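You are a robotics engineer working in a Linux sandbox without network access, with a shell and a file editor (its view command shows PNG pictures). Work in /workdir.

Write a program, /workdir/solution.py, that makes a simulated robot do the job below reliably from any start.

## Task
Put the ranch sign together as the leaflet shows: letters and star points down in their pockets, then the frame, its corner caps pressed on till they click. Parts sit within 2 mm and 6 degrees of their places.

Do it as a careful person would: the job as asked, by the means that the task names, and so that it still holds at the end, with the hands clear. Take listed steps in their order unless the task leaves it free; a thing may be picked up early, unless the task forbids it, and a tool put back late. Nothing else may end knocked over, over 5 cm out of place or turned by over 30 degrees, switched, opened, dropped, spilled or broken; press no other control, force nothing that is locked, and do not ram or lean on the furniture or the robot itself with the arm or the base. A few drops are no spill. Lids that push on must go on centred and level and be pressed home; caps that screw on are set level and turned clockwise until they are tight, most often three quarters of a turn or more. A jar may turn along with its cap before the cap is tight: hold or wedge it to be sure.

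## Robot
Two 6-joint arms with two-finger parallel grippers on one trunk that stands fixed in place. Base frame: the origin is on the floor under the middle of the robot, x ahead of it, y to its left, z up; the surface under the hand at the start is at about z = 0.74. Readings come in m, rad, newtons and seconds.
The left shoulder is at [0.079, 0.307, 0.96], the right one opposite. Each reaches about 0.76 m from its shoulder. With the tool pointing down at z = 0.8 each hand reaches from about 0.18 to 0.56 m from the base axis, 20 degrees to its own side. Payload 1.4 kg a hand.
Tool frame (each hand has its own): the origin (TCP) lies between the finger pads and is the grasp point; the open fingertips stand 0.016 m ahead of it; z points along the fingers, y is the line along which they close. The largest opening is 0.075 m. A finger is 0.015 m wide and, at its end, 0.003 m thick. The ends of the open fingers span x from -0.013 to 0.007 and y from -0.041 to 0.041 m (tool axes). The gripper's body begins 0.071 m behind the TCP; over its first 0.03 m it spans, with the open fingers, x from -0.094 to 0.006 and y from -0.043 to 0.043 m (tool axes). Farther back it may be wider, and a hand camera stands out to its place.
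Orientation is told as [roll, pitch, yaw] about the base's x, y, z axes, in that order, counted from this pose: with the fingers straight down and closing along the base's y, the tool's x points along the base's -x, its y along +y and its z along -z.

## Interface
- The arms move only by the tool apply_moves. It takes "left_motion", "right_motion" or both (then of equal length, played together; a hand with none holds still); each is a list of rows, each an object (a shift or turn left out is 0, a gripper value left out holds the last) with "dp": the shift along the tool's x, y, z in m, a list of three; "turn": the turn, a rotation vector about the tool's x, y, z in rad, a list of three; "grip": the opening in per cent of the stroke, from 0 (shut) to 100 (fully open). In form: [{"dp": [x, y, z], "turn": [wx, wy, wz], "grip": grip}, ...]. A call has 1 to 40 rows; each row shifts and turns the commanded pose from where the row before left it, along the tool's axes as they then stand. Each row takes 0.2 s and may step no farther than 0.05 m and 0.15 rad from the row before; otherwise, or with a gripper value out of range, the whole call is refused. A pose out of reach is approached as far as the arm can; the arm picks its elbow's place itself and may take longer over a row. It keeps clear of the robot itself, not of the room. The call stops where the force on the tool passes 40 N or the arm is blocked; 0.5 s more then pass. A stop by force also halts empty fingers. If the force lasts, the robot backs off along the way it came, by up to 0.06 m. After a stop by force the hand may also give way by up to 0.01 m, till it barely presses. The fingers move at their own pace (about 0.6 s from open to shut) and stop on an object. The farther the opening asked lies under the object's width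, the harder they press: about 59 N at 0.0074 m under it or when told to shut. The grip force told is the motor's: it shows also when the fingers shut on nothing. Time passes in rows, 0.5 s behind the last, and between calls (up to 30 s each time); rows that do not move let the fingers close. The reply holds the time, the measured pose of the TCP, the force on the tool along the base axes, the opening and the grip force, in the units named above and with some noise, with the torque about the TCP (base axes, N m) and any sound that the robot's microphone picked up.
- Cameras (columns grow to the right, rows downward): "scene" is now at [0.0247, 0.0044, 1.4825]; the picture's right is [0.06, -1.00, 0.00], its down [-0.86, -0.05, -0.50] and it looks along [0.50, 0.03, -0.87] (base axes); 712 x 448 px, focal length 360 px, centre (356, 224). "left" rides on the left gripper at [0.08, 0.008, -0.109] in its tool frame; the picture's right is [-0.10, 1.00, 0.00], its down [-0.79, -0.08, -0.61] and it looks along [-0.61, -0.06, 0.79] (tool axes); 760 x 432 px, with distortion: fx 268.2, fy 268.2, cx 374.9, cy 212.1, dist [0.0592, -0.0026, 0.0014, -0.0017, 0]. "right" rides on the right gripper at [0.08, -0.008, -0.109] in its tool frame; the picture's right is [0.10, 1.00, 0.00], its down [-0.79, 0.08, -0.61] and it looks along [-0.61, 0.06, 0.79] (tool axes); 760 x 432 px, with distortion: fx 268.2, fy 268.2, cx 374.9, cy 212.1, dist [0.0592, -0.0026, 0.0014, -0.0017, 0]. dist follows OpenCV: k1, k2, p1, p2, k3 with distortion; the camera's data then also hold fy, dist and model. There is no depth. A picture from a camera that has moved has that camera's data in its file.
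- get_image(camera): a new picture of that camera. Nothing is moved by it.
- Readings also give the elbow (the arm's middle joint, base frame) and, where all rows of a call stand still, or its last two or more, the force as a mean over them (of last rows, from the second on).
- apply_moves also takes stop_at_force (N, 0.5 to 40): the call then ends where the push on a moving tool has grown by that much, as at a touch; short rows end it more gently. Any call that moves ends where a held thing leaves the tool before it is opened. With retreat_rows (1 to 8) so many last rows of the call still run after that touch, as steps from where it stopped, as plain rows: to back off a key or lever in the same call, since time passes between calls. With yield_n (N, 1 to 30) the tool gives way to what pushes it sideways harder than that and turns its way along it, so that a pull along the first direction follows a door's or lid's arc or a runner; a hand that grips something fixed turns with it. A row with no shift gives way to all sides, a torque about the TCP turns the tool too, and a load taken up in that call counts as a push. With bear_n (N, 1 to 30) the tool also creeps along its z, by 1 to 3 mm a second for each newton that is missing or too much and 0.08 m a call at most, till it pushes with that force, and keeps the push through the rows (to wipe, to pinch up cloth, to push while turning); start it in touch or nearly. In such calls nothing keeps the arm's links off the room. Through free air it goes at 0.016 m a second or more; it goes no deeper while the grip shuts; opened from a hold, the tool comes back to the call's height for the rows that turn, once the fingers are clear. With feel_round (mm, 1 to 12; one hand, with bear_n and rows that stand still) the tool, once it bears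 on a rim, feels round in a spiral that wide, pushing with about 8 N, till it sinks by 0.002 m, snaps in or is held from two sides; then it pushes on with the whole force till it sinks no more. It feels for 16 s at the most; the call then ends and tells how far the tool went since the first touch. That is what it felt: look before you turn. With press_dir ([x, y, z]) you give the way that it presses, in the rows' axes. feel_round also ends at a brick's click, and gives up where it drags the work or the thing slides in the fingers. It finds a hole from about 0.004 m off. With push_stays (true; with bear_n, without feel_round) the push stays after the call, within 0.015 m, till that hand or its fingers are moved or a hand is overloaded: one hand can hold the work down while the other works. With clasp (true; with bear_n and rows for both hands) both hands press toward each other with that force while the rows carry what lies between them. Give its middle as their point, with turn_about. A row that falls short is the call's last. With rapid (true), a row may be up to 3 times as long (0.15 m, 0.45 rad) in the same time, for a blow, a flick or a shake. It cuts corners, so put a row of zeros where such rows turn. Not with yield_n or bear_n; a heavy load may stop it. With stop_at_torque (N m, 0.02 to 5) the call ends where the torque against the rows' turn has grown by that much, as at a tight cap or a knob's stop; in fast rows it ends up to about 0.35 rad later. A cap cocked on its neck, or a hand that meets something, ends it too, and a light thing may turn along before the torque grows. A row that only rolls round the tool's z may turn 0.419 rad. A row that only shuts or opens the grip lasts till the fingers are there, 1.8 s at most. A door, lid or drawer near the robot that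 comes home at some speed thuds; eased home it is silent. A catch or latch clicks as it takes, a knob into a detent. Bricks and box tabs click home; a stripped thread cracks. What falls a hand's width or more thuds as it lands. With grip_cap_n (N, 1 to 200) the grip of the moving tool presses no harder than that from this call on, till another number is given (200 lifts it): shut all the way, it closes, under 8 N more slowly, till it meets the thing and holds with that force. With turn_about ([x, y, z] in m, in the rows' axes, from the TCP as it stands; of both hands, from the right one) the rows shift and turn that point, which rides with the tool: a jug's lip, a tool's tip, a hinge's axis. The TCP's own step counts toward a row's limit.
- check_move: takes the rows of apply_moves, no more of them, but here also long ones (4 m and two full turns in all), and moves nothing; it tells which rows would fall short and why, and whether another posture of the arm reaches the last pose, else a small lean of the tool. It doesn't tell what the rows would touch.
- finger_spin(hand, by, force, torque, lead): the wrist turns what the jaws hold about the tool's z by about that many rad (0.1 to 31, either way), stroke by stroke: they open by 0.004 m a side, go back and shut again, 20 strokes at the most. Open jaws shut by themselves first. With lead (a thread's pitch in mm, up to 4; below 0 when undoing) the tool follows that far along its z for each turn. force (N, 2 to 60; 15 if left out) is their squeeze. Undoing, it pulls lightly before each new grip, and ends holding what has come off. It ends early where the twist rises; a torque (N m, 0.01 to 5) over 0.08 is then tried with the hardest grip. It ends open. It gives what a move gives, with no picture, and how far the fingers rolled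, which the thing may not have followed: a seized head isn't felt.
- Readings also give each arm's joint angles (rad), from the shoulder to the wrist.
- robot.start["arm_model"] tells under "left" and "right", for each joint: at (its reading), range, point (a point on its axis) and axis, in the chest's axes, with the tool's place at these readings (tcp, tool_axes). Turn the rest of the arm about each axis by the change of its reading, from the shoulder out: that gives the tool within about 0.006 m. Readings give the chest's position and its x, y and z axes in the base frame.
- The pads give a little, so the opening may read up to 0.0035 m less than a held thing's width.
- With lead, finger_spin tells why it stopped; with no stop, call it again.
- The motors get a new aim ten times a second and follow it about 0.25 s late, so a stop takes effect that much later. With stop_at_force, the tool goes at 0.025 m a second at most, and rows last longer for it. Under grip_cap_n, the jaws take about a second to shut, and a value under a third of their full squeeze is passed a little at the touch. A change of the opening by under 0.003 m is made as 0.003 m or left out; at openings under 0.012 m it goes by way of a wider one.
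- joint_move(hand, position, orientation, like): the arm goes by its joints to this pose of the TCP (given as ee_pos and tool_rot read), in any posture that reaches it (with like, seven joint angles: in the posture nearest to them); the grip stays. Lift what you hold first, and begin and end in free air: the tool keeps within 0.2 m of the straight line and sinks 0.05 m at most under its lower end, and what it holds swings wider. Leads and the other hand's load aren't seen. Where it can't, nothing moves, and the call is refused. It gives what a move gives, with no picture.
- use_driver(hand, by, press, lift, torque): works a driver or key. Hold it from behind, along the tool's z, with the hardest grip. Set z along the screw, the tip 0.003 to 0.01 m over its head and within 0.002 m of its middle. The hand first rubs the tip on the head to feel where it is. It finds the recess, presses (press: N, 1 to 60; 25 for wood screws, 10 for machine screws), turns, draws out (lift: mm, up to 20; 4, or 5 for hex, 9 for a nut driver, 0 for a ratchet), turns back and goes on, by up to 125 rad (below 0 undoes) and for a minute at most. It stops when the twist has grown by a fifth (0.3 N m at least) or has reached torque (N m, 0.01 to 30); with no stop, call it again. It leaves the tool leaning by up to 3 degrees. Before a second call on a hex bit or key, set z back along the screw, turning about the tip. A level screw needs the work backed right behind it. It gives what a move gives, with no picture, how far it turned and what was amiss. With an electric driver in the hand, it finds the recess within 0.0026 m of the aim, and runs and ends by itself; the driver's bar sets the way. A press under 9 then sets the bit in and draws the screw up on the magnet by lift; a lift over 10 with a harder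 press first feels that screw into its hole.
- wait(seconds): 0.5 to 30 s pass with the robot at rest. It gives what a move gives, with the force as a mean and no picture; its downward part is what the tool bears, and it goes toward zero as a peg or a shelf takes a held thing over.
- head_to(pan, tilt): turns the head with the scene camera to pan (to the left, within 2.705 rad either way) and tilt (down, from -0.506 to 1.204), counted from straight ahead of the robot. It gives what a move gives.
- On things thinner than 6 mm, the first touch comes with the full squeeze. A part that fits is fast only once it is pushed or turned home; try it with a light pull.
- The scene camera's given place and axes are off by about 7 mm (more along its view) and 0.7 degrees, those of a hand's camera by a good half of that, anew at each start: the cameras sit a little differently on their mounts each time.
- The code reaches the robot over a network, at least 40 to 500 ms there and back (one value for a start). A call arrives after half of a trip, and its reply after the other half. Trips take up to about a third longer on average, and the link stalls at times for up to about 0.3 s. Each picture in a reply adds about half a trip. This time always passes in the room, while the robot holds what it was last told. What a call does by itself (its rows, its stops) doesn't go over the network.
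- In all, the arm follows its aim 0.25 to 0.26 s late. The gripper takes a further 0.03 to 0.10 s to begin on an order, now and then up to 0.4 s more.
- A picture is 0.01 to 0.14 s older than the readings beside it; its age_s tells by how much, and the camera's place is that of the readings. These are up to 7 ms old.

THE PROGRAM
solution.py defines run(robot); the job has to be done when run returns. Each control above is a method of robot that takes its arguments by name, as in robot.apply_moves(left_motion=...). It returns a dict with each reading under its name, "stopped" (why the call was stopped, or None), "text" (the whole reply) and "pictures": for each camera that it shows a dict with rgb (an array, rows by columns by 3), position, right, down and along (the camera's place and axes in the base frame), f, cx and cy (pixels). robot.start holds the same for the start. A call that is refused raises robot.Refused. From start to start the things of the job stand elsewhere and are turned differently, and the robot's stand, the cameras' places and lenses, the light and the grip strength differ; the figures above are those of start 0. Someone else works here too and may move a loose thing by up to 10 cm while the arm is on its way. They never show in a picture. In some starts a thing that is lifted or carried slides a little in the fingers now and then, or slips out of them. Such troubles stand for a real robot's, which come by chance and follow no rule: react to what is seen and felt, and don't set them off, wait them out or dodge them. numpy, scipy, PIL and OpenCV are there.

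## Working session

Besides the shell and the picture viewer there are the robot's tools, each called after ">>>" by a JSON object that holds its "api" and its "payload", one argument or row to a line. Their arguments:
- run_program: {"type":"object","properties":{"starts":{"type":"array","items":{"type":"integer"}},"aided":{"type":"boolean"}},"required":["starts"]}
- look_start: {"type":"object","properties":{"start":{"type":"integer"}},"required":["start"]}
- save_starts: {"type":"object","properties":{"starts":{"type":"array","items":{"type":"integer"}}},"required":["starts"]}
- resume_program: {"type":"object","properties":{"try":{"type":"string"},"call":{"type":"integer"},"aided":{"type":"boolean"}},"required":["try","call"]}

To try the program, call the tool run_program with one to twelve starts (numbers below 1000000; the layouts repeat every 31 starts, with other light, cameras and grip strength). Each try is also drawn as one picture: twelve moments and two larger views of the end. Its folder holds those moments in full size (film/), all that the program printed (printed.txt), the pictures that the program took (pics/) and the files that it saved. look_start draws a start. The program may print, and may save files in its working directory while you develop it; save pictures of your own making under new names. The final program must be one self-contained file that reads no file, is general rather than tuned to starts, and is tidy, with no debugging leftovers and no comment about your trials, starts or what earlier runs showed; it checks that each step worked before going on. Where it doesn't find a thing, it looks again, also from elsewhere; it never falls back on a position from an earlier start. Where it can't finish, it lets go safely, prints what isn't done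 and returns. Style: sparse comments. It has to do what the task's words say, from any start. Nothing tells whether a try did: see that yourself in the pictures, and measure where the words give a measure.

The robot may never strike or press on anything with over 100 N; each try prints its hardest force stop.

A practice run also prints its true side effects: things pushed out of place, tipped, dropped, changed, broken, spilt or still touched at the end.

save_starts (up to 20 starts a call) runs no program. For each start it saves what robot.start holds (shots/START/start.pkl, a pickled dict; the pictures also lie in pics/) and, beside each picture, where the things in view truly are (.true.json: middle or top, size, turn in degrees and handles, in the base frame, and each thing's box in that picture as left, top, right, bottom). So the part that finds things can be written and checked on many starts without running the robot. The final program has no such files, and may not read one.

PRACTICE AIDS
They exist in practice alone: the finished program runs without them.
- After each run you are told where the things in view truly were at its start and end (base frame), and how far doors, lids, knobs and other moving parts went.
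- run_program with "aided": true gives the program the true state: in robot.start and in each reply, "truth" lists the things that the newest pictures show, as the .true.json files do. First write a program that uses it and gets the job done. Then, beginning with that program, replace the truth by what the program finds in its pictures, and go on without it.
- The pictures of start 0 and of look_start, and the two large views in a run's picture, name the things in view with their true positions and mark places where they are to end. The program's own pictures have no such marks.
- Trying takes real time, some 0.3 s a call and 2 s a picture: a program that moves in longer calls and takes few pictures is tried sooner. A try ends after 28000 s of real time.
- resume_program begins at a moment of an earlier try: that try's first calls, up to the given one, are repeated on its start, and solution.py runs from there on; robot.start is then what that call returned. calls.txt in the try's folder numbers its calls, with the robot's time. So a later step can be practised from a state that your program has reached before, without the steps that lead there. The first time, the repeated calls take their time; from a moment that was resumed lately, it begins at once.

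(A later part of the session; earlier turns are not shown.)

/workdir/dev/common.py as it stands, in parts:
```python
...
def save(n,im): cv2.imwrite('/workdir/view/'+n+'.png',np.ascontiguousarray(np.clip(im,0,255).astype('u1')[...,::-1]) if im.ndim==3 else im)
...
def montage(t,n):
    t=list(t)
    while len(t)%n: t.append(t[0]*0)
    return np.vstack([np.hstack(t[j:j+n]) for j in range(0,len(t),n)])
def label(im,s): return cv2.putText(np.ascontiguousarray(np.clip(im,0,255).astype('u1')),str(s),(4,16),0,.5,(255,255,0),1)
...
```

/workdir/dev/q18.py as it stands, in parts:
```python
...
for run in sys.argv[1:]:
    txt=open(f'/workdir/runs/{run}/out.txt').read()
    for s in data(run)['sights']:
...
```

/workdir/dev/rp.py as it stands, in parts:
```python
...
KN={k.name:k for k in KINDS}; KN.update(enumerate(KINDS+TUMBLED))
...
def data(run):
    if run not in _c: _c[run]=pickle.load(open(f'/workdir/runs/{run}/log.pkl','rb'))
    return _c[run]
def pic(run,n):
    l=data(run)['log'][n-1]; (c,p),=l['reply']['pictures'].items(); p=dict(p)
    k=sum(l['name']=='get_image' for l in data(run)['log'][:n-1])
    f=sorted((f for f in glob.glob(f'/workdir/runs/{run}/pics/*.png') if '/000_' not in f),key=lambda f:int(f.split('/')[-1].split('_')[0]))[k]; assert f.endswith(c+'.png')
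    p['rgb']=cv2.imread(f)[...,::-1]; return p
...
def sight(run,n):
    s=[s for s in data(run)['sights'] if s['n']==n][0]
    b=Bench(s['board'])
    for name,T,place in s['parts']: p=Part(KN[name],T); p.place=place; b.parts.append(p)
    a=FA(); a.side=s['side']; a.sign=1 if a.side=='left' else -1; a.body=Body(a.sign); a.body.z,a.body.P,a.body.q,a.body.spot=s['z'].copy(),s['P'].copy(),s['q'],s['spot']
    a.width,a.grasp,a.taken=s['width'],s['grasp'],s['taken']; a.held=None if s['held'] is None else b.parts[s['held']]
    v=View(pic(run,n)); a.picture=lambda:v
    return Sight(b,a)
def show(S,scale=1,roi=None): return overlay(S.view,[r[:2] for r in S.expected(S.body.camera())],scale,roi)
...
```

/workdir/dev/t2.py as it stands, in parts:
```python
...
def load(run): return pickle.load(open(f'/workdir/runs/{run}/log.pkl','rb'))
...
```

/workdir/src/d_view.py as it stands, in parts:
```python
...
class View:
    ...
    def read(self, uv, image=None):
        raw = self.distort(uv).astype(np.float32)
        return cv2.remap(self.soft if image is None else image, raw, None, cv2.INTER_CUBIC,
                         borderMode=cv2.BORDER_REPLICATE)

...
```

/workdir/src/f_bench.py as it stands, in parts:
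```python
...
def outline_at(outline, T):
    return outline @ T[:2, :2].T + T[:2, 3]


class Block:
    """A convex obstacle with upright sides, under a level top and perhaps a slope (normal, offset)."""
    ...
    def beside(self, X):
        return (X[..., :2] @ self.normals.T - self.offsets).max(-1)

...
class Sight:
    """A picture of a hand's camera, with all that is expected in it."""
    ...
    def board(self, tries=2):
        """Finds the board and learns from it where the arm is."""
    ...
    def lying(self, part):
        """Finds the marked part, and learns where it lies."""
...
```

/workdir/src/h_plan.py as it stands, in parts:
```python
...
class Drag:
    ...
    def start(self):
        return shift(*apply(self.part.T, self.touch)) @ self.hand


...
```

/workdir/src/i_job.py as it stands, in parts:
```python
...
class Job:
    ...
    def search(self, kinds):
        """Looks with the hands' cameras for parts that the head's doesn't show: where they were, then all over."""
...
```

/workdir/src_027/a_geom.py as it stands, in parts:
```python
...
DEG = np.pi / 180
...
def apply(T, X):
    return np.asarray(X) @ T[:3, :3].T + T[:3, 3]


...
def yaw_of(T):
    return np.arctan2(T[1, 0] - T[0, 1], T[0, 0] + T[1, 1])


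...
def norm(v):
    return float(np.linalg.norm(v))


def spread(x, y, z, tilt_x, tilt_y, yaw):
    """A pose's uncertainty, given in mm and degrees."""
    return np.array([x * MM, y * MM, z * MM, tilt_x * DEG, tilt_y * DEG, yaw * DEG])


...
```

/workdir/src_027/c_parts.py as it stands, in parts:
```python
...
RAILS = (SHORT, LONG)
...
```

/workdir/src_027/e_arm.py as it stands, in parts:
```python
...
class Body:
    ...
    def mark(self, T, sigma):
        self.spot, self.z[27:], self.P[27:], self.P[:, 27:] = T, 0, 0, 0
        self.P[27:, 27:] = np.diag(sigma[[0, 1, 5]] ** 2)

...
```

```bash
cd /workdir; cat runs/030_start131/out.txt | cut -c1-330; grep "FAIL\|TROUBLE\|LOOSE\|RULED\|STOP\|SLID\|TAMP\|SKEW" runs/030_start{100,162,129,144}/out.txt | cut -c1-330
```

```text
look [0.548 0.11 ] 18 2 True []
4 short rail left lean 10 to 1 #6 b0.91/1067 d19.6 #8 b0.87/1231 d2.6 #10 b0.91/820 d0.8 #12 b0.93/1036 d1.8 calibrated left 4
#14 b0.87/722 d1.5 p0.44/185 [-20.1 5.5 1.9] #16 p0.34/141 [0. 0. 0.] miss [-0.1 -1.2 -0.8] w-0.1 w-0.8 
  try 0 #21 b0.82/1029 d1.4 h0.34|0.39 SLID [ 4. 0. -5.4 -0. 4.1 -0.4]  [ 0. -0. -0. 0. 0. 0.] (-7.4 0.7 0.7) (-4.5 0.1 0.9) S(5.5 0.9 1.6) (5.5 0.2 -0.3) (-2.6 1.2 -1.3) S(6.9 2.4 -1.0) (6.8 1.7 -1.8) (-3.9 -1.8 -1.4) S(9.8 -1.7 -1.4) (9.2 -2.5 -2.5) (0.1 -0.0 1.3) FAIL
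  try 0 #35 b0.78/831 d0.9 h0.20|0.33 [ 1.5 0.4 -0.7 -0.4 -0.2 1. ] (-4.6 0.1 -2.0) S(7.4 0.8 -1.9) (7.1 0.6 -2.6) (-6.4 3.0 -2.0) S(7.4 3.0 -2.1) (7.2 2.2 -2.9) (-3.4 -2.0 -2.4) S(9.5 -1.8 -2.4) (9.0 -2.2 -3.2) (1.0 -0.3 1.9) FAIL
  try 0 #48 b0.78/867 d0.6 h0.21|0.33 [ 0.8 0.4 -1. -0.3 0.1 1. ] (-6.4 0.0 -2.6) S(11.8 -0.2 -2.7) (11.2 -0.8 -3.4) (-2.9 2.4 -2.7) S(8.3 2.5 -2.7) (7.7 1.8 -3.5) (-3.0 -2.8 -2.5) S(9.2 -2.3 -2.7) (8.6 -2.6 -3.5) (-0.1 -0.5 2.8) FAIL

TROUBLE the part doesn't go in
#60 b0.89/765 d2.0 h0.28|0.28 [ 0.7 0. 0.2 -0.2 -0.3 -1.9] down [ 1.8 2.1 3.3 0.2 -0.7 0.2]
look [0.548 0.11 ] 18 2 True [('short rail', 0.78, True), ('short rail', 0.65, True)]
142 EXAMINE short rail [0.367 0.301] #69 b0.91/743 d1.1 r [(0.72, 0)] is 0 TRUTH z0.748 tilt 0
146 short rail left lean 0 to 1 #71 b0.84/594 d1.1 p0.95/387 [-0.6 0.8 -0. ] #73 p0.89/323 [ 0.2 -0. 0. ] miss [-0.8 -2.5 0.8] miss [ 0.1 1.2 -0.7] w-0.4 w-0.8 
  try 0 #79 b0.81/1073 d1.1 h0.68|0.69 [-2.7 0.2 0.3 0.1 -0.8 -0.3] (-5.4 0.0 -1.0) S(2.3 2.1 -5.9) (2.2 1.5 -9.8) (-0.3 1.2 -12.0) (1.5 -0.2 -23.2) end [ 1.5 0.2 1.8 -0. -0.2 0.2] HOME
#88 b0.74/1159 d2.0 s0.80/295 rise -0.6   LEFT True TRUTH z0.766 tilt 0
192 EXAMINE short rail [0.474 0.408] #90 b0.72/654 d1.4 r [(0.71, 0)] is 0 TRUTH z0.748 tilt 0
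196 short rail left lean 20 to 0 #92 b0.86/879 d0.7 p1.00/372 [22.7 -1.9 0. ] #94 p0.62/277 [ 0.4 -0.3 -0. ] miss [-2.3 -0.5 -1.6] miss [-0.9 0.9 -0.1] w-0.4 w-0.8 
  try 0 #100 b0.79/921 d0.9 h0.51|0.52 [-1.6 0.2 1.4 -0.6 -1.3 0.1] (-5.4 3.4 -1.4) (-4.4 -0.4 -1.5) S(4.1 3.2 -11.6) (2.1 0.9 -16.2) (2.4 1.5 -16.0) (1.0 -1.6 -22.3) end [ 1. -1.5 1.2 -0.5 0.5 0. ] HOME
#110 b0.79/1112 d2.7 s0.96/363 rise 0.4   LEFT True TRUTH z0.766 tilt 0
#112 b0.77/1260 d1.5 s0.81/485 rise 1.1 inspected short rail 1 1
#114 b0.81/937 d2.4 s0.92/619 rise 7.0 inspected short rail 0 1
#116 b0.67/471 d2.5 s0.49/387 rise -0.1 inspected short rail 1 1
#118 b0.75/954 d1.9 s0.60/202 rise 0.8 inspected short rail 1 1
#120 b0.59/466 d2.3 s0.57/494 rise -0.2 inspected short rail 1 1
look [0.548 0.11 ] 18 2 True []
270 long rail left lean 0 to 1 #125 b0.75/707 d2.6 p0.98/301 [2.6 1.2 0.6] #127 p0.62/176 [0. 0.1 0.1] miss [-2.3 -1.2 -1.4] miss [-0.2 0.6 0.6] w-0.1 w-0.6 
  try 0 #133 b0.72/1019 d0.7 h0.75 [-1.4 -0. 0.8 -0.1 -0.3 -0.1] (-5.1 -0.6 -1.2) S(2.7 -0.4 -1.6) (1.4 -0.7 -11.9) (0.7 0.4 -8.0) (-0.9 0.6 -15.8) end [-1. 1.4 -1.4 0.3 0.8 0.3] HOME
#142 b0.69/1101 d1.2 s0.79/237 rise -2.9   LEFT True TRUTH z0.766 tilt 0
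315 DRAG long rail left 47 [0.679 0.606] [ 0. -11. 16.] #145 b0.00/0 p0.62/432 [-2.9 -3.9 -0.2] #147 p0.42/246 [-2.6 -0.1 -0. ] over [-0.877 0.496 11.065] on [ 0.519 -0.245 -2.188] #149 off [-30.324 -37.251 1.661]
#151 look [0.548 0.11 ] 18 2 True [('long rail', 0.84, True)]
346 EXAMINE long rail [0.648 0.573] #157 b0.00/0 r [(0.65, 0)] lean 0.65 0 is 0 TRUTH z0.748 tilt 0
352 DRAG long rail left 40 [0.651 0.577] [ 0. -11. 16.] #159 b0.00/0 p0.62/477 [-3.3 0.4 0.6] #161 p0.46/264 [-1.7 0.2 0. ] over [-1.287 0.34 8.442] on [-0.454 0.867 -1.33 ] #163 off [-35.38 -31.698 1.817]
#165 look [0.548 0.11 ] 18 2 True [('long rail', 0.85, True)]
375 EXAMINE long rail [0.616 0.543] #171 b0.00/0 r [(0.64, 0)] lean 0.64 1 is 0 TRUTH z0.748 tilt 0
381 long rail left lean 10 SKEW 13 to 0 #173 b0.86/577 d1.1 p0.98/703 [-0.5 -0.3 0.4] #175 p0.83/579 [-0.6 0.1 0.1] miss [ 0.8 -0.3 2.3] miss [-1.5 -0.8 0.8] w1.5 w-0.6 
  try 9 #181 b0.61/1100 d2.0 h0.57|0.58 [-2.5 0.1 -2.1 0.2 -0.5 -0. ] (-4.1 -0.1 -2.1) S(3.5 0.8 -7.4) (2.0 1.0 -8.0) (1.7 0.5 -5.6) (-1.1 0.9 -5.6) end [-1.3 5.3 9.4 17.4 0.8 0.7] HOME
#190 b0.67/1446 d1.0 s0.88/591 rise -3.3   LEFT True TRUTH z0.766 tilt 0
#192 b0.73/1402 d0.7 s0.64/614 rise 0.2 inspected long rail 1 1
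#194 b0.65/1183 d2.1 s0.59/518 rise -2.1 inspected long rail 1 1
#196 b0.66/742 d1.7 s0.48/464 rise -0.2 inspected long rail 1 1
#198 b0.49/532 d2.5 s0.44/440 rise -0.0 inspected long rail 1 1

real 577 cpu 43 clock 450.4
runs/030_start100/out.txt:237 long rail left lean 35 SKEW 9 to 0 #97 b0.85/610 d1.7 p0.94/420 [-2.6 0.4 0.5] #99 p0.80/374 [0.1 0.1 0.1] miss [-0.3 0.4 -1.7] w-0.2 w-0.9 
runs/030_start100/out.txt:  try 7 (via 21 0 ) #104 b0.65/1091 d2.0 h0.30|0.33 SLID [-3.5 -0.2 0.7 0.4 -0.4 -0. ]  [-0. -0. -0. 0. 0. 0.] (-7.3 -3.0 -1.0) (-3.8 -1.2 -2.1) S(5.5 -0.8 -0.8) (3.7 1.8 -9.2) (3.3 1.5 -5.9) (-0.0 2.1 -4.8) end [-0.3 5. 8.4 12.9 1.4 0.3] HOME
runs/030_start162/out.txt:218 long rail left lean 35 SKEW 9 to 0 #99 b0.73/603 d1.1 p0.94/423 [-1.5 0.3 0.5] #101 p0.80/373 [ 0. -0. 0.1] miss [0.8 0.7 0.8] w0.4 w-0.4 
runs/030_start162/out.txt:  try 7 (via 21 0 ) #106 b0.65/1068 d2.8 h0.34|0.36 SLID [-2.1 0.2 1.6 1.3 0. -0.6]  [ 0. -0. 0. 0. 0. 0.] (-4.7 -2.7 -1.9) (-3.8 -1.5 -3.4) S(3.7 0.6 -5.7) (2.5 0.9 -9.5) (1.7 0.3 -4.5) (-1.3 1.0 -4.1) end [-1.6 4.3 8.5 12.5 1.6 0.4] HOME
runs/030_start162/out.txt:LOOSE long rail TRUTH z0.770 tilt 2
runs/030_start162/out.txt:283 TAMP left 40 [-2. 6.5 0. 0. 0. 0.1] #126 b0.57/338 d0.7 TRUTH z0.770 tilt 2
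runs/030_start162/out.txt:LOOSE long rail TRUTH z0.770 tilt 2
runs/030_start162/out.txt:311 TAMP left 40 [-1.9 5.6 0. 0. 0. 0. ] #137 b0.56/339 d2.6 TRUTH z0.766 tilt 0
runs/030_start129/out.txt:LOOSE long rail TRUTH z0.770 tilt 2
runs/030_start129/out.txt:175 TAMP left 0 [-0.4 4.2 0. 0. 0. 0.8] #87 b0.77/976 d2.0 TRUTH z0.766 tilt 0
runs/030_start129/out.txt:  try 3 (via 21 0 ) #104 b0.68/1211 d2.8 h0.32|0.42 SLID [-5.9 -0.4 2.2 0.3 1.2 0.1]  [ 0. -0. -0. 0. 0. 0.] (-5.8 -0.5 -1.0) S(3.0 0.2 -3.3) (2.1 0.9 -13.4) (1.6 0.9 -9.1) (-1.1 1.0 -15.3) end [-1.3 2.2 -2.1 5.1 1.3 0.1] HOME
runs/030_start144/out.txt:  try 0 #21 b0.89/1156 d1.9 h0.62|0.63 SLID [-0.1 -0. -1.2 -1.8 -4. -0.9]  [ 0. -0. -0. 0. 0. 0.] (-4.3 1.2 -0.9) S(3.8 -0.5 -1.3) (2.8 -0.2 -6.1) (0.2 1.0 -10.9) (2.1 1.5 -21.3) end [2.1 2.5 2.7 0.4 0.3 0.6] HOME
runs/030_start144/out.txt:  try 0 #69 b0.75/1111 d1.6 h0.64|0.68 SLID [-0.9 -0.1 0.2 0.1 -0.1 -0.3]  [-0. 0. -0. 0. 0. 0.] (-6.0 -3.5 -0.3) (-3.2 1.0 -0.5) S(2.5 0.8 -2.7) (1.6 0.4 -10.7) (1.0 1.0 -8.2) (-0.5 1.0 -15.0) end [-0.7 2. -0.9 -0. 0.9 0.4] HOME
```

```bash
cd /workdir/dev; cat > q19.py <<'EOF'
from rp import *
run='030_start131'
p=pic(run,4); t=[label(p['rgb'][:432,:].astype('u1'),'scene')]
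t[0]=np.pad(t[0],((0,0),(0,48),(0,0)))
for n in (14,16,21):
    S=sight(run,n); S.board(); t.append(label(show(S,1),n))
save('a',montage(t,2))
print([(KN[k].name,T[:2,3],yaw_of(T)/DEG) for k,T,_ in data(run)['sights'][0]['parts'] if KN[k] in RAILS])
EOF
python q19.py; cat ../src/g_survey.py
```

```text
[('long rail', array([0.588 , 0.4592]), np.float64(178.5)), ('long rail', array([0.6791, 0.6059]), np.float64(141.0)), ('short rail', array([0.4902, 0.4085]), np.float64(3.0)), ('short rail', array([0.5973, 0.3426]), np.float64(175.5))]


# ---------------------------------------------------------------- the table from the head's camera

CELL = 0.002
TABLE = np.array([(-0.64, -0.218), (0.64, -0.218), (0.64, 0.46), (-0.64, 0.46)])


def ramp(x, zero, one):
    return np.clip((x - zero) / (one - zero), 0, 1).astype(np.float32)


def disc(size):
    return cv2.getStructuringElement(cv2.MORPH_ELLIPSE, (size, size))


def blobs(mask, least):
    _, labels, stats, _ = cv2.connectedComponentsWithStats(mask.astype(np.uint8))
    return [np.argwhere(labels == k)[:, ::-1] for k in np.argsort(-stats[:, 4]) if k and stats[k, 4] >= least]


class Chart:
    """A picture laid flat on a level plane; columns run along x and rows along y."""

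    def __init__(self, view, camera, low, high, z, cell=CELL):
        self.eye, self.low, self.z, self.cell = camera[:3, 3], np.array(low), z, cell
        self.xy = np.stack(np.meshgrid(*(np.arange(a, b, cell) for a, b in zip(low, high))), -1)
        uv = view.project(apply(inv(camera), np.insert(self.xy, 2, z, -1)))
        self.rgb, self.seen = view.read(uv.clip(-1e4, 1e4), view.rgb), view.inside(uv)

    def cast(self, X, z):
        """Where the rays through these points meet another height."""
        return self.eye + (X - self.eye) * (self.eye[2] - z) / np.maximum(self.eye[2] - X[..., 2:], 0.02)

    def cells(self, X):
        return (self.cast(X, self.z)[..., :2] - self.low) / self.cell

    def point(self, cell, z):
        return self.cast(np.insert(self.low + np.array(cell) * self.cell, 2, self.z, -1), z)

    def cover(self, X, grow=0):
        mask = np.zeros(self.seen.shape, np.uint8)
        cv2.fillConvexPoly(mask, np.round(hull(self.cells(X))).astype(np.int32), 1)
        return cv2.dilate(mask, disc(1 + 2 * grow)) > 0

    def turned(self, image, yaw):
        """The image turned so that the direction yaw runs along its rows, and the way back."""
        size = int(np.hypot(*image.shape))
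        M = np.c_[rz(yaw)[:2, :2], np.array(image.shape[::-1]) / 2 - rz(yaw)[:2, :2] @ (size / 2, size / 2)]
        return cv2.warpAffine(image, M, (size, size), flags=cv2.INTER_LINEAR | cv2.WARP_INVERSE_MAP), M


def best_of(score):
    _, top, _, at = cv2.minMaxLoc(score)
    return top, np.array(at, float)


def find_board(view):
    chart = Chart(view, view.told, (0.22, -0.4), (0.85, 0.5), FACE_Z, 0.004)
    r, g, b = np.moveaxis(chart.rgb / np.median(chart.rgb[chart.seen], 0), -1, 0)
    brown, found = np.float32((r > 1.25 * b) & (r > 1.1 * g) & chart.seen), []
    for yaw in np.arange(-120, -59, 4) * DEG:
        image, back = chart.turned(brown, yaw)
        top, at = best_of(2 * cv2.blur(image, (89, 67)) - cv2.blur(image, (99, 77)))
        found.append((top, yaw, *chart.point(back @ (*at, 1), FACE_Z)))
    _, yaw, x, y, z = max(found)
    return flat(x, y, z, yaw)


class Survey:
    """Finds the loose parts, and whatever else stands on the table, by their colours and outlines."""

    def __init__(self, view, bench=None, hands=(), camera=None, kinds=KINDS):
        self.view, self.bench, self.kinds = view, bench or Bench(find_board(view)), kinds
        self.camera = self.aim_camera(bench is None) if camera is None else camera
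        if self.camera is None:
            return
        bench = self.bench
        table = apply(bench.board, np.insert(TABLE, 2, TABLE_Z - FACE_Z, 1))
        chart = self.chart = Chart(view, self.camera, table.min(0)[:2] - 0.05, table.max(0)[:2] + 0.03, FACE_Z)
        self.known = (chart.cover(table) | chart.cover(table + (0, 0, 0.018))) & chart.seen
        self.board = chart.cover(apply(bench.board, BOARD.V), 1)
        r, g, b = np.moveaxis(chart.rgb / self.table_grey(), -1, 0)
        brightest = np.maximum(r, np.maximum(g, b))
        self.cream, self.red = ramp(np.minimum(g, b), 1.12, 1.42), ramp(r - 1.9 * g + 0.5 * b, -0.1, 0.2)
        self.wood = ramp(r - b, 0.25, 0.5) * ramp(g, 0.7, 0.9) * ramp(np.abs(b / (g + 0.01) - 0.68), 0.17, 0.1)
        self.dark = ramp(brightest, 0.72, 0.5) * ramp(r - b, 0.2, 0.08)
        self.vivid = brightest - np.minimum(r, np.minimum(g, b)) > 0.35
        self.known &= cv2.morphologyEx(np.uint8(brightest < 0.62) * ~self.board, cv2.MORPH_OPEN, disc(17)) == 0
        if camera is None:
            bench.leaflet = self.find_leaflet() or bench.leaflet
        if bench.leaflet:
            self.known &= ~chart.cover(bench.leaflet.sheet, 2)
        for points in hands:
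            self.known &= ~chart.cover(points, 3)
        for part in bench.parts:
            if part.kind.whole in kinds:
                self.known &= ~chart.cover(apply(part.T, part.kind.shape.V), 1)

    def aim_camera(self, first):
        """Where the camera is, by the board's outline. The first picture fixes the board's own place."""
        bench, told = self.bench, self.view.told
        rows = [row for row in bench.scenery(told) if row[2] is True or row[2].place is not None]
        fit = self.view.fit([row[:2] for row in rows], range(len(rows)), inv(told) @ bench.board,
                            spread(15, 15, 8, 0.7, 0.7, 2), (16, 8, 3, 2), 3)
        if fit.share < 0.4:
            return None
        if first:
            bench.board = level(told @ fit.T, FACE_Z)
        return bench.board @ inv(fit.T)

    def table_grey(self):
        rgb, free = self.chart.rgb, self.known & ~self.board
        grey = np.median(rgb[free], 0)
        n = rgb / grey
        bare = np.float32(free & (np.ptp(n, axis=-1) < 0.15) & (n[..., 1] > 0.6) & (n[..., 1] < 1.25))
        return (cv2.blur(rgb * bare[..., None], (41, 41)) + 0.1 * grey) / (cv2.blur(bare, (41, 41)) + 0.1)[..., None]

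    def find_leaflet(self):
        """The upright white sheet, as an obstacle that leans back from its foot."""
        view, chart = self.view, self.chart
        grey = np.median(chart.rgb[self.known & ~self.board], 0)
        white = np.uint8((view.even > np.minimum(1.35 * grey, 235)).all(-1))
        white[int(0.62 * view.h):] = 0
        for pixels in blobs(white, 1500)[:3]:
            outline = np.float32(hull(pixels))
            quad = cv2.approxPolyDP(outline, 0.03 * cv2.arcLength(outline, True), True)[:, 0]
            if len(quad) != 4:
                continue
            quad = quad[np.argsort(-quad[:, 1])]
            rays = apply(self.camera, np.c_[(quad - view.c) / view.f, np.ones(4)])
            A, B, C, D = chart.cast(rays, TABLE_Z)
            if not 0.2 < norm(A - B) < 0.6 or norm(A + B - 2 * self.bench.board[:3, 3]) > 0.9:
                continue
            top = np.clip(chart.eye[2] - (chart.eye[2] - TABLE_Z) * norm(A - B) / norm(C - D), 0.9, 1.1)
            C, D = chart.cast(rays[2:], top)
            along = (B - A) / norm(B - A)
            normal = np.cross(along, (C + D - A - B) / 2)
            normal *= np.sign(normal @ (chart.eye - A)) / norm(normal)
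            back = -0.25 * normal[:2] / norm(normal[:2])
            feet = [A[:2] - 0.005 * along[:2], B[:2] + 0.005 * along[:2]]
            block = Block(feet + [p + back for p in feet], top, (normal, normal @ A + 0.005))
            block.sheet = np.array([A, B, C, D])
            return block

    def stencil(self, kind, T, origin, size):
        """Weights for a part's look at T: for its top or whole outline, and against a rim round it."""
        X, fine = apply(T, kind.shape.V), np.zeros((4 * size, 4 * size), np.uint8)
        cells = self.chart.cells(X) - origin
        loops = [cells[loop] for loop in kind.shape.faces[-1][0]] if kind in LETTER_KINDS else [hull(cells)]
        cv2.fillPoly(fine, [np.round(4 * loop + 1.5).astype(np.int32) for loop in loops], 255)
        inside = cv2.GaussianBlur(cv2.resize(fine, (size, size), interpolation=cv2.INTER_AREA) / np.float32(255),
                                  (0, 0), 0.6)
        weights = (2 * inside - 1) * cv2.dilate(np.uint8(inside > 0.5), disc(7))
        return np.float32(weights / np.abs(weights).sum())

    def small_parts(self, kinds, colour):
        """Candidates as (score, part) at each patch of this colour."""
        chart, found = self.chart, []
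        size = 2 * int(kinds[0].radius / CELL + 9)
        field = np.pad((2 * colour - 1) * self.known, size)
        solid = cv2.morphologyEx(np.uint8(colour * self.known > 0.5), cv2.MORPH_OPEN, disc(3))
        for cells in blobs(cv2.morphologyEx(solid, cv2.MORPH_CLOSE, disc(5)), 25)[:14]:
            middle = cells.mean(0).round()
            low, high = np.minimum(cells.min(0) + 3, middle - 6), np.maximum(cells.max(0) - 3, middle + 6)
            (x0, y0), (x1, y1) = (low + size // 2).astype(int), (high + 3 * size // 2).astype(int)
            floor = self.bench.floor(chart.point(middle, FACE_Z + 0.01))
            spot = chart.point(middle, floor + 0.012)
            for kind in kinds:
                yaws = np.arange(0, kind.period or 1e-6, 7.5 * DEG)
                scores = np.array([cv2.matchTemplate(field[y0:y1, x0:x1], self.stencil(
                    kind, flat(*spot[:2], floor, yaw), middle - size // 2, size), cv2.TM_CCORR) for yaw in yaws])
                for _ in range(1 + int(len(cells) * CELL ** 2 > 2.2 * kind.radius ** 2) * 2):
                    k, j, i = np.unravel_index(scores.argmax(), scores.shape)
                    at = chart.point(low + (i, j), floor + 0.012)
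                    found.append((scores[k, j, i], Part(kind, flat(*at[:2], floor, yaws[k]))))
                    scores[:, max(j - 6, 0):j + 7, max(i - 6, 0):i + 7] = -1
        return found

    def rails(self):
        chart, found = self.chart, []
        face = chart.cover(apply(self.bench.board, np.insert(box(0.16, 0.114), 2, 0, 1)), 0)
        field = np.float32((2 * self.wood - 1) * (self.known & (face | ~self.board)))
        field = cv2.resize(field, None, fx=0.5, fy=0.5, interpolation=cv2.INTER_AREA)
        for yaw in np.arange(0, 180, 1.5) * DEG:
            image, back = chart.turned(field, yaw)
            for kind in (LONG, SHORT):
                n = 2 * int(kind.outline[:, 0].max() / CELL / 2) + 1
                inside, longer, wider = (cv2.boxFilter(image, -1, size, normalize=False)
                                         for size in ((n, 5), (n + 12, 5), (n, 9)))
                score = (0.5 * inside / (5 * n) - 0.3 * (longer - inside) / 60 - 0.2 * (wider - inside) / (4 * n))
                score[inside < 0.3 * 5 * n] = 0
                for _ in range(3):
                    top, at = best_of(score)
                    if top < 0.4:
                        break
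                    cv2.rectangle(score, tuple((at - (n, 3)).astype(int)), tuple((at + (n, 3)).astype(int)), 0, -1)
                    cell = 2 * (back @ (*at, 1)) + 0.5
                    floor = self.bench.floor(chart.point(cell, FACE_Z + 0.016))
                    found.append((top, Part(kind, flat(*chart.point(cell, floor + 0.016)[:2], floor, yaw))))
        return found

    def loose_parts(self):
        """The best candidates that don't overlap, no more of a kind than are still to be placed."""
        found = (self.small_parts(LETTER_KINDS, self.cream) + self.small_parts([STAR], self.red)
                 + self.small_parts([CAP], self.dark) + self.rails())
        parts, taken = [], np.zeros(self.known.shape, bool)
        for score, part in sorted(found, key=lambda row: -row[0]):
            kind = part.kind
            if (score < 0.45 or kind not in self.kinds or any(alike(p, part) for p in self.bench.ruled_out)
                    or sum(p.kind.whole is kind for p in parts + self.bench.parts) >= len(kind.places)):
                continue
            cover = self.chart.cover(apply(part.T, np.insert(kind.outline, 2, kind.height, 1)))
            if (cover & taken).sum() < 0.25 * cover.sum():
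                part.score = score  #DEV
                parts.append(part)
                taken |= cover
        return parts

    def obstacles(self, parts):
        chart, rest = self.chart, (self.vivid | (self.cream > 0.5)) & self.known & ~self.board
        for part in parts:
            rest &= ~chart.cover(apply(part.T, part.kind.shape.V), 4)
        things = [chart.point(cells, TABLE_Z + 0.012)[:, :2] for cells in blobs(cv2.erode(np.uint8(rest), disc(3)), 60)]
        return [Block(grown(hull(P), 0.003), TABLE_Z + 0.045) for P in things]
```

View /workdir/view/a.png

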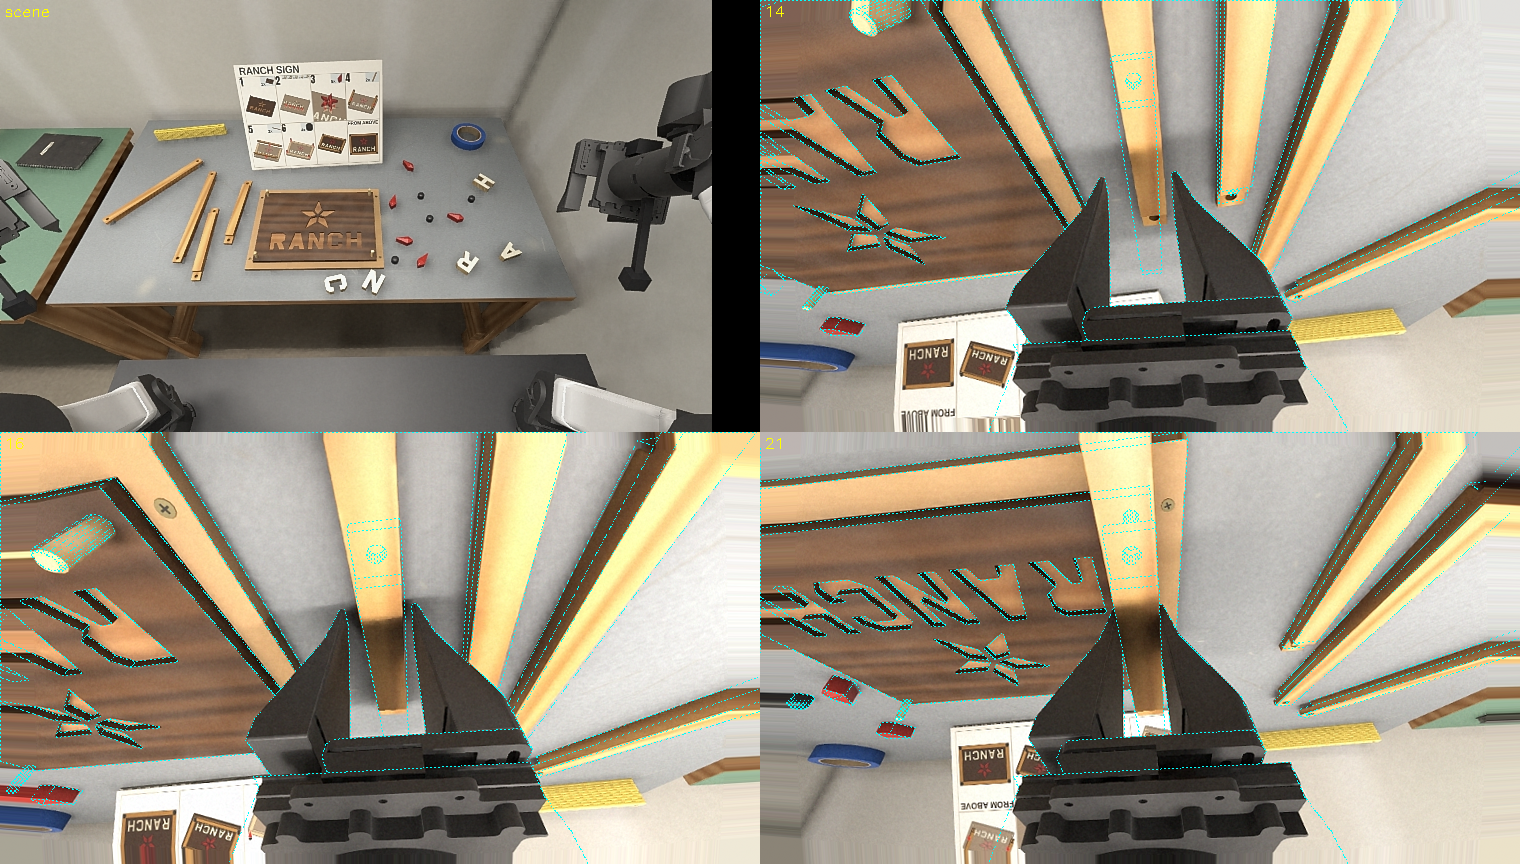

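```bash
cd /workdir/dev; cat > q20.py <<'EOF'
from rp import *
import re
fit0=Sight.fit; F=[]
def fit(s,*a,**k):
    f=fit0(s,*a,**k); F.append(f); return f
Sight.fit=fit
R=[]
for run in sys.argv[2:]:
    txt=open(f'/workdir/runs/{run}/out.txt').read()
    for s in data(run)['sights']:
        if s.get('by')!='find': continue
        i=re.search(r'#%d '%s['n'],txt).start(); head=[m for m in re.finditer(r'\n[\d]+ (DRAG )?([a-zA-Z ]+?) (left|right)',txt[:i+1])][-1]
        S=sight(run,s['n']); S.board(1); at=apply(S.arm.at,(0,0,.04))
        ps=[p for p in S.bench.parts if p.kind.name==head.group(2) and p.place is None]
        p=min(ps,key=lambda p:Block(outline_at(p.kind.outline,p.T),0).beside(at))
        turn = bool(p.kind.period) * 5 * 0.025 / max(p.kind.radius, 0.025) + 0.01
        S.body.mark(p.T,spread(5,5,0,0,0,turn)); T=p.T; F.clear(); S.lying(p); f=max(F,key=lambda f:f.merit)
        R.append((run,s['n'],p.kind.name,bool(head.group(1)),f.share,f.merit,norm((p.T-T)[:2,3])*1e3,re.sub(r'\s+',' ',txt[i:i+110])))
pickle.dump(R,open(sys.argv[1],'wb'))
EOF
(python q20.py /tmp/r1.pk $(cd ../runs; ls -d 029_* 030_* 021_*) &  python q20.py /tmp/r2.pk $(cd ../runs; ls -d 026_* 027_*); wait) 2>&1 | tail -5; python - <<'EOF'
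import pickle,numpy as np
R=pickle.load(open('/tmp/r1.pk','rb'))+pickle.load(open('/tmp/r2.pk','rb'))
for r in sorted(R,key=lambda r:(len(r[2])>1 and r[2],r[5]) if 0 else ('L' if len(r[2])==1 else r[2],r[5])):
    if r[4]<.65 or r[5]<.5: print(r[0],r[1],r[2],'DRAG'*r[3],'%.2f %.2f %.0f'%r[4:7],r[7][:105])
print(len(R))
EOF
```

```text
026_start39 28 A  0.00 0.00 0 #28 b0.89/907 d1.6 p0.00/0 [0. 0. 0.] p0.01/3 [0. 0. 0.] TROUBLE the part isn't where it was look [ 0.429
027_start47 52 A  0.07 0.01 0 #52 b0.90/552 d3.6 p0.07/5 [0. 0. 0.] p0.07/5 [0. 0. 0.] TROUBLE the part isn't where it was look [0.444 
021_start69 47 A  0.05 0.01 0 #47 b0.00/0 p0.05/12 [0. 0. 0.] p0.09/30 [0. 0. 0.] TROUBLE the part isn't where it was look [0.524 0.105
026_start32 29 A  0.64 0.52 1 #29 b0.92/355 d0.9 p0.64/193 [ 0.5 -0.5 2.5] #31 p0.66/229 [-0.1 0.1 0.1] miss [ 0.3 -1.7 0.4] w-0.7 w-1.
026_start41 94 C  0.65 0.54 2 #94 b0.98/100 d3.1 p0.65/212 [ 0.9 -1.6 2. ] #96 p0.60/228 [-0. 0.1 0.1] miss [ 0.4 -0.7 -0.7] w-0.4 w-1.
027_start51 84 C  0.65 0.56 2 #84 b0.81/841 d1.4 p0.65/230 [-0. -1.5 3.3] #86 p0.57/255 [0.3 0.2 0.2] miss [-1.9 1.9 -1.1] miss [-0.6 0
027_start53 426 cap  0.00 0.00 0 #426 b0.44/119 d2.5 p0.00/0 [0. 0. 0.] p0.00/0 [0. 0. 0.] TROUBLE the part isn't where it was look [0.379
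027_start53 509 cap  0.04 0.00 0 #509 b0.00/0 p0.04/2 [0. 0. 0.] p0.14/9 [0. 0. 0.] TROUBLE the part isn't where it was look [0.379 0.152]
027_start53 502 cap  0.09 0.01 0 #502 b0.00/0 p0.09/5 [0. 0. 0.] p0.05/3 [0. 0. 0.] TROUBLE the part isn't where it was look [0.379 0.152]
026_start45 375 cap  0.65 0.30 3 #375 b0.99/84 d0.3 p0.65/33 [-1.5 -2.1 0. ] #377 p0.11/5 [0. 0. 0.] miss [-0.3 -0.6 -1.4] w-0.6 w-1.2 try
026_start45 411 cap DRAG 0.59 0.30 8 #411 b0.00/0 p0.59/42 [8.6 3.6 4.2] #413 p0.04/1 [0. 0. 0.] over [-10.59 1.874 0.566] on [-8.05 0.267 -0.
027_start53 452 cap  0.74 0.33 1 #452 b0.76/378 d2.2 p0.74/32 [ 0.2 -0.7 0. ] #454 p0.15/7 [0. 0. 0.] miss [-0.4 -1.5 -2.6] miss [-0.7 0.9
027_start52 368 cap  0.80 0.37 1 #368 b0.54/553 d1.9 p0.80/36 [ 0.5 0.6 -0. ] #370 p0.93/41 [-0.2 0.3 0. ] miss [-3.2 1.7 -3. ] miss [ 0.2
027_start53 434 cap  0.73 0.37 2 #434 b0.72/318 d0.8 p0.73/40 [ 0.6 -1.5 -0. ] #436 p0.31/15 [0. 0. 0.] miss [ 1.5 -1.9 -1.9] miss [ 0.1 0
021_start69 544 cap  0.75 0.38 3 #544 b0.99/144 d2.1 p0.75/40 [-0.5 -3. 0. ] #546 p0.73/45 [-0. 0.1 0. ] miss [ 0.8 -1.6 1.2] w-0.2 w-0.9 
021_start64 362 cap  0.83 0.42 1 #362 b0.75/165 d1.7 p0.83/40 [-1.3 -0.2 0. ] #364 p0.00/0 [0. 0. 0.] miss [-0. -0.3 0.3] w-0.7 w-1.1 try 
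026_start40 420 cap  0.86 0.42 3 #420 b0.00/0 p0.86/37 [-0.2 -2.8 0. ] #422 p0.77/48 [-0.1 0.1 0. ] miss [-3.2 0.5 -0.6] miss [ 0.5 -0.7 -
026_start39 359 cap  0.80 0.42 5 #359 b0.00/0 p0.80/43 [-4.1 -3. -0. ] #361 p1.00/55 [-0.1 -0. -0. ] miss [0.5 1.3 2.4] miss [-0.6 -0.7 -2
021_start81 470 cap  0.78 0.43 1 #470 b0.59/651 d1.5 p0.78/46 [ 0.2 -1. -0. ] #472 p0.81/42 [0.3 0.1 0. ] miss [ 0.3 1.7 -0.7] w-0.8 w-1.3
021_start64 376 cap  0.84 0.43 3 #376 b0.00/0 p0.84/41 [-2.5 -2. -0. ] #378 p1.00/55 [ 0.1 0.5 -0. ] miss [-0.3 -0.5 0.2] w-0.5 w-0.9 try 
026_start39 342 cap  0.83 0.44 3 #342 b0.79/167 d2.5 p0.83/43 [-2.3 -1.9 0. ] #344 p0.74/45 [-0.2 0.1 -0. ] miss [ 1.2 1.9 -0.3] w-0.4 w-1
027_start53 516 cap  0.90 0.44 2 #516 b0.71/84 d0.8 p0.90/38 [ 0.1 -2.4 -0. ] #518 p0.52/22 [0.4 0.3 0. ] miss [ 1.1 -1.8 0.9] w-0.4 w-1.1
021_start74 411 cap  0.84 0.44 3 #411 b0.00/0 p0.84/43 [-2.9 -1. -0. ] #413 p1.00/51 [ 0.3 -1.1 -0. ] miss [-0.4 -0.8 1.8] w-0.7 w-1.2 try
026_start41 334 cap  0.83 0.45 2 #334 b0.87/186 d0.4 p0.83/45 [-1.1 -1.5 -0. ] #336 p0.73/40 [-0. -0.1 0. ] miss [0.5 0.5 0.7] w-0.9 w-1.3
021_start90 414 cap  0.85 0.46 2 #414 b0.73/393 d1.0 p0.85/45 [-1.9 1.6 -0. ] #416 p0.64/39 [-0.1 0. -0. ] miss [-2.9 2.2 -1.6] miss [ 4.1
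021_start81 428 cap  0.88 0.46 2 #428 b0.76/296 d1.3 p0.88/43 [ 1.2 -1.2 -0. ] #430 p0.95/57 [-0.1 0.6 -0. ] miss [-2.1 -1.5 -1. ] miss [-
021_start74 439 cap  0.84 0.46 1 #439 b0.80/212 d1.7 p0.84/48 [-1.2 -0.1 -0. ] #441 p0.92/46 [-0.1 -0.1 -0. ] miss [ 3.2 0.1 -1.2] miss [-
027_start46 347 cap  0.95 0.47 1 #347 b0.66/443 d2.5 p0.95/39 [-0.5 -0.8 0. ] #349 p1.00/55 [-0.1 -0.1 -0. ] miss [0.7 0.7 0.4] w-0.6 w-1.
021_start81 401 cap  0.87 0.48 1 #401 b0.91/238 d1.8 p0.87/47 [0.1 1.4 0. ] #403 p0.70/42 [0.3 0.2 0. ] miss [0.6 1.2 0.8] w-0.6 w-1.1 try
021_start74 381 cap  0.87 0.48 2 #381 b0.00/0 p0.87/48 [-1.8 0.7 -0. ] #383 p0.60/34 [-0.4 -0.1 -0. ] miss [-2.5 -1.9 -1. ] miss [1.4 1.3 
021_start69 587 cap  0.86 0.49 3 #587 b0.00/0 p0.86/51 [ 3.4 -0. 0. ] #589 p0.80/49 [-0.5 0.9 0. ] miss [ 1.5 -1.4 2.1] miss [-2.1 -0. -1.
026_start41 369 cap  0.90 0.49 2 #369 b0.80/768 d1.8 p0.90/47 [-0. -1.6 0. ] #371 p0.69/42 [ 0.1 0.1 -0. ] miss [ 0.6 -0. -1.3] w-0.6 w-0.
026_start40 367 cap  0.98 0.49 2 #367 b0.58/678 d1.1 p0.98/42 [-1.7 1.1 0. ] #369 p0.00/0 [0. 0. 0.] miss [-1.4 -0.5 -0.4] w-0.7 w-1.1 try
026_start39 307 cap  0.92 0.49 1 #307 b0.52/657 d2.0 p0.92/46 [-1.2 -0.1 0. ] #309 p0.91/39 [-0.3 0.1 0. ] miss [ 0.1 -1. 1.2] w-0.6 w-1.2
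027_start52 405 cap  0.88 0.49 3 #405 b0.00/0 p0.88/50 [-2.1 -1.5 -0. ] #407 p0.98/65 [-0. 0.2 -0. ] miss [ 1.9 0.9 -1. ] w-0.6 w-1.0 try 
021_start74 425 cap  0.89 0.50 1 #425 b0.76/225 d1.3 p0.89/49 [-1.3 -0.7 -0. ] #427 p0.68/42 [ 0.1 0.5 -0. ] miss [-1.7 -2.1 -0.2] miss [-
026_start32 345 cap  0.89 0.50 1 #345 b0.66/421 d3.4 p0.89/49 [-0.4 0.5 0. ] #347 p0.59/37 [0.6 0.4 0. ] miss [-2.2 1.3 -1.4] miss [-1.7 -
027_start47 424 cap  0.87 0.50 2 #424 b0.00/0 p0.87/52 [-2.4 -0.2 0. ] #426 p1.00/73 [0.1 0.2 0. ] miss [-3.6 -1.6 -1.3] miss [-2.5 2.3 -2
029_start98 69 long rail  0.61 0.42 15 #69 b0.84/517 d1.4 p0.61/160 [ 9.3 11.3 -0.9] #71 p0.05/14 [0. 0. 0.] miss [-0.6 -1.6 -0.4] w-22.0 TROUBL
027_start51 370 long rail DRAG 0.52 0.51 2 #370 b0.60/800 d1.6 p0.52/319 [ 0.1 -2.1 0.1] #372 p0.45/236 [-1.1 0.1 0.1] over [-2.468 -1.225 7.993] on
030_start162 85 long rail DRAG 0.57 0.60 7 #85 b0.00/0 p0.57/415 [-2.8 -5.9 0.2] #87 p0.39/227 [0. 0. 0.] over [-1.443 -0.338 9.061] on [-0.087 0.11
026_start36 382 long rail DRAG 0.62 0.60 2 #382 b0.40/103 d0.0 p0.62/506 [-1.9 0.1 -0.1] #384 p0.40/259 [-0.6 0.2 0.2] over [-1.345 0.283 8.689] on 
030_start100 83 long rail DRAG 0.57 0.62 6 #83 b0.00/0 p0.57/452 [-5.3 -3.6 0. ] #85 p0.45/270 [-0.8 0.4 -0.1] over [-0.524 -0.019 10.928] on [ 0.58
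029_start100 91 long rail DRAG 0.57 0.62 10 #91 b0.00/0 p0.57/447 [-9.8 -3.6 -0.1] #93 p0.40/239 [ 0. 0.5 -0. ] over [-0.393 0.779 9.541] on [ 1.078 
021_start69 488 long rail DRAG 0.60 0.62 2 #488 b0.00/0 p0.58/411 [-0.1 -1.3 0.7] #490 p0.53/322 [-0.1 0.6 0. ] over [2.648 3.789 5.058] on [ 2.36 4
030_start131 145 long rail DRAG 0.62 0.63 5 #145 b0.00/0 p0.62/432 [-2.9 -3.9 -0.2] #147 p0.42/246 [-2.6 -0.1 -0. ] over [-0.877 0.496 11.065] on [ 0
030_start131 159 long rail DRAG 0.62 0.65 3 #159 b0.00/0 p0.62/477 [-3.3 0.4 0.6] #161 p0.46/264 [-1.7 0.2 0. ] over [-1.287 0.34 8.442] on [-0.454 0
021_start69 474 long rail DRAG 0.62 0.65 7 #474 b0.00/0 p0.61/475 [-0.1 -3. 0.2] #476 p0.46/288 [-0.1 -0.1 -0. ] over [ 4.195 5.202 12.467] on [ 1.5
029_start100 32 short rail  0.03 0.01 0 #32 b0.89/884 d1.5 p0.03/12 [0. 0. 0.] p0.05/16 [0. 0. 0.] TROUBLE the part isn't where it was look [0.53
030_start131 14 short rail  0.44 0.29 21 #14 b0.87/722 d1.5 p0.44/185 [-20.1 5.5 1.9] #16 p0.34/141 [0. 0. 0.] miss [-0.1 -1.2 -0.8] w-0.1 w-0.8 t
026_start32 110 star point  0.03 0.00 0 #110 b0.80/1079 d1.2 p0.03/6 [0. 0. 0.] p0.02/5 [0. 0. 0.] TROUBLE the part isn't where it was look [0.43
021_start69 322 star point  0.06 0.02 0 #322 b0.00/0 p0.06/14 [0. 0. 0.] p0.06/12 [0. 0. 0.] TROUBLE the part isn't where it was look [0.524 0.10
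021_start69 275 star point  0.07 0.02 0 #275 b0.00/0 p0.07/15 [0. 0. 0.] p0.05/12 [0. 0. 0.] TROUBLE the part isn't where it was (resync [-5.9 -0
021_start81 203 star point DRAG 0.44 0.34 7 #203 b0.00/0 p0.44/119 [-4.3 -5.8 -5.2] #205 p0.56/153 [-0. 0.3 0.3] over [-0.362 -2.637 11.476] on [ 0.1
027_start52 195 star point  0.51 0.41 5 #195 b0.00/0 p0.51/126 [-4. -3.7 2.6] #197 p0.50/133 [-0.1 -0.2 0.3] miss [-1.4 1.5 -1.5] miss [-0.1 -0.2
021_start81 189 star point DRAG 0.53 0.41 5 #189 b0.00/0 p0.53/139 [-1. -4.7 -8.7] #191 p0.47/122 [0.7 0.1 0. ] over [-1.061 -2.256 9.806] on [-1.644
021_start81 245 star point DRAG 0.56 0.44 5 #245 b0.00/0 p0.56/125 [-4.7 -1.8 -2.2] #247 p0.47/116 [ 0.7 -0.9 -0.2] over [ 0.525 -0.471 10.635] on [ 
021_start90 86 star point  0.59 0.44 3 #86 b0.74/262 d2.9 p0.59/112 [-2.6 1. 0.3] #88 p0.59/131 [-0. 0.1 -0.2] miss [-1.2 0.7 -1.6] w-0.8 w-1.2 
021_start69 249 star point DRAG 0.59 0.46 3 #249 b0.00/0 p0.59/158 [0.9 2.9 3.8] #251 p0.51/145 [ 0.4 0.4 -0.1] over [ 2.262 -0.203 13.475] on [ 0.45
027_start53 211 star point  0.60 0.46 4 #211 b0.68/730 d0.5 p0.60/125 [ 0.6 3.8 -0.5] #213 p0.57/148 [-0.1 0.2 0. ] miss [-0.1 -0.8 -0.3] w-1.1 w
026_start36 229 star point  0.61 0.46 0 #229 b0.92/739 d1.6 p0.61/130 [ 0.3 -0.4 1.6] #231 p0.44/116 [-0.1 -0.2 0. ] miss [-0.4 1.6 -0.1] w-1.1 w
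021_start74 97 star point  0.62 0.47 2 #97 b0.94/893 d0.8 p0.62/135 [-0.7 1.4 2.9] #99 p0.49/127 [-0.2 0.4 0.2] miss [ 0.5 -1.8 -0.1] w-1.0 w-1.
021_start81 231 star point DRAG 0.60 0.48 6 #231 b0.00/0 p0.60/135 [-2.8 -5.5 -0.7] #233 p0.59/146 [ 0.2 0.1 -0. ] over [ 1.033 -1.609 12.261] on [ 0
021_start69 128 star point  0.59 0.48 2 #128 b0.69/369 d2.3 p0.59/161 [-1.4 -1.9 -1.2] #130 p0.60/180 [ 0.1 -0.5 -0.2] miss [ 1.2 -0.5 1.3] w-0.8
021_start74 109 star point  0.67 0.49 2 #109 b0.86/740 d2.1 p0.67/98 [ 1. -2.3 3.1] #111 p0.89/230 [-0.3 -0.1 0.1] miss [-1.8 -2.5 -0.3] miss [ 0
021_start81 259 star point DRAG 0.63 0.50 6 #259 b0.88/111 d1.9 p0.63/144 [-5.7 -1.7 -2.7] #261 p0.67/139 [ 0.1 -0. 0. ] over [-0.026 -0.115 9.591] o
027_start53 240 star point  0.64 0.50 1 #240 b0.70/684 d1.0 p0.64/138 [-0.3 -1. 0.3] #242 p0.63/178 [0.2 0. 0.2] miss [-0.2 1. -0.8] w-0.7 w-1.4 
021_start81 110 star point  0.62 0.51 1 #110 b0.82/507 d2.5 p0.62/173 [ 1. 0.1 -3.6] #112 p0.51/130 [ 0. -0.1 0.3] miss [-0.3 0.3 0.8] w-1.0 w-1.
026_start45 136 star point  0.64 0.51 1 #136 b0.75/832 d2.8 p0.64/136 [-0.8 0.7 -0.1] #138 p0.58/150 [0.2 0.1 0.1] miss [ 0. 0.2 -0.1] w-1.0 w-1.
021_start69 295 star point DRAG 0.64 0.51 3 #295 b0.00/0 p0.64/170 [-0.7 -3. 0.6] #297 p0.60/186 [ 0.5 -0.8 -0.3] over [ 1.566 1.459 12.633] on [-0.0
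021_start81 217 star point DRAG 0.63 0.52 7 #217 b0.00/0 p0.63/167 [-4.3 -5.8 -3. ] #219 p0.52/144 [0.2 0. 0. ] over [ 0.839 -2.206 11.64 ] on [-1.19
026_start45 165 star point  0.63 0.52 1 #165 b0.00/0 p0.63/189 [ 1.3 0.7 -0.3] #167 p0.40/119 [0. 0. 0.] miss [ 0.4 0.5 -0.9] w-1.0 w-1.6 #172 b0
027_start47 213 star point  0.64 0.53 2 #213 b0.94/340 d0.9 p0.64/154 [-1.9 1.2 -0.7] #215 p0.65/190 [-0.1 0.2 -0.1] miss [-2.7 -1.8 -0.7] miss [
026_start41 160 star point  0.65 0.55 3 #160 b0.00/0 p0.65/178 [ 0.5 -2.6 -1.5] #162 p0.60/153 [-0.1 -0.2 0.1] miss [-0.7 -0.7 0.4] w-1.2 w-1.6 t
513
```

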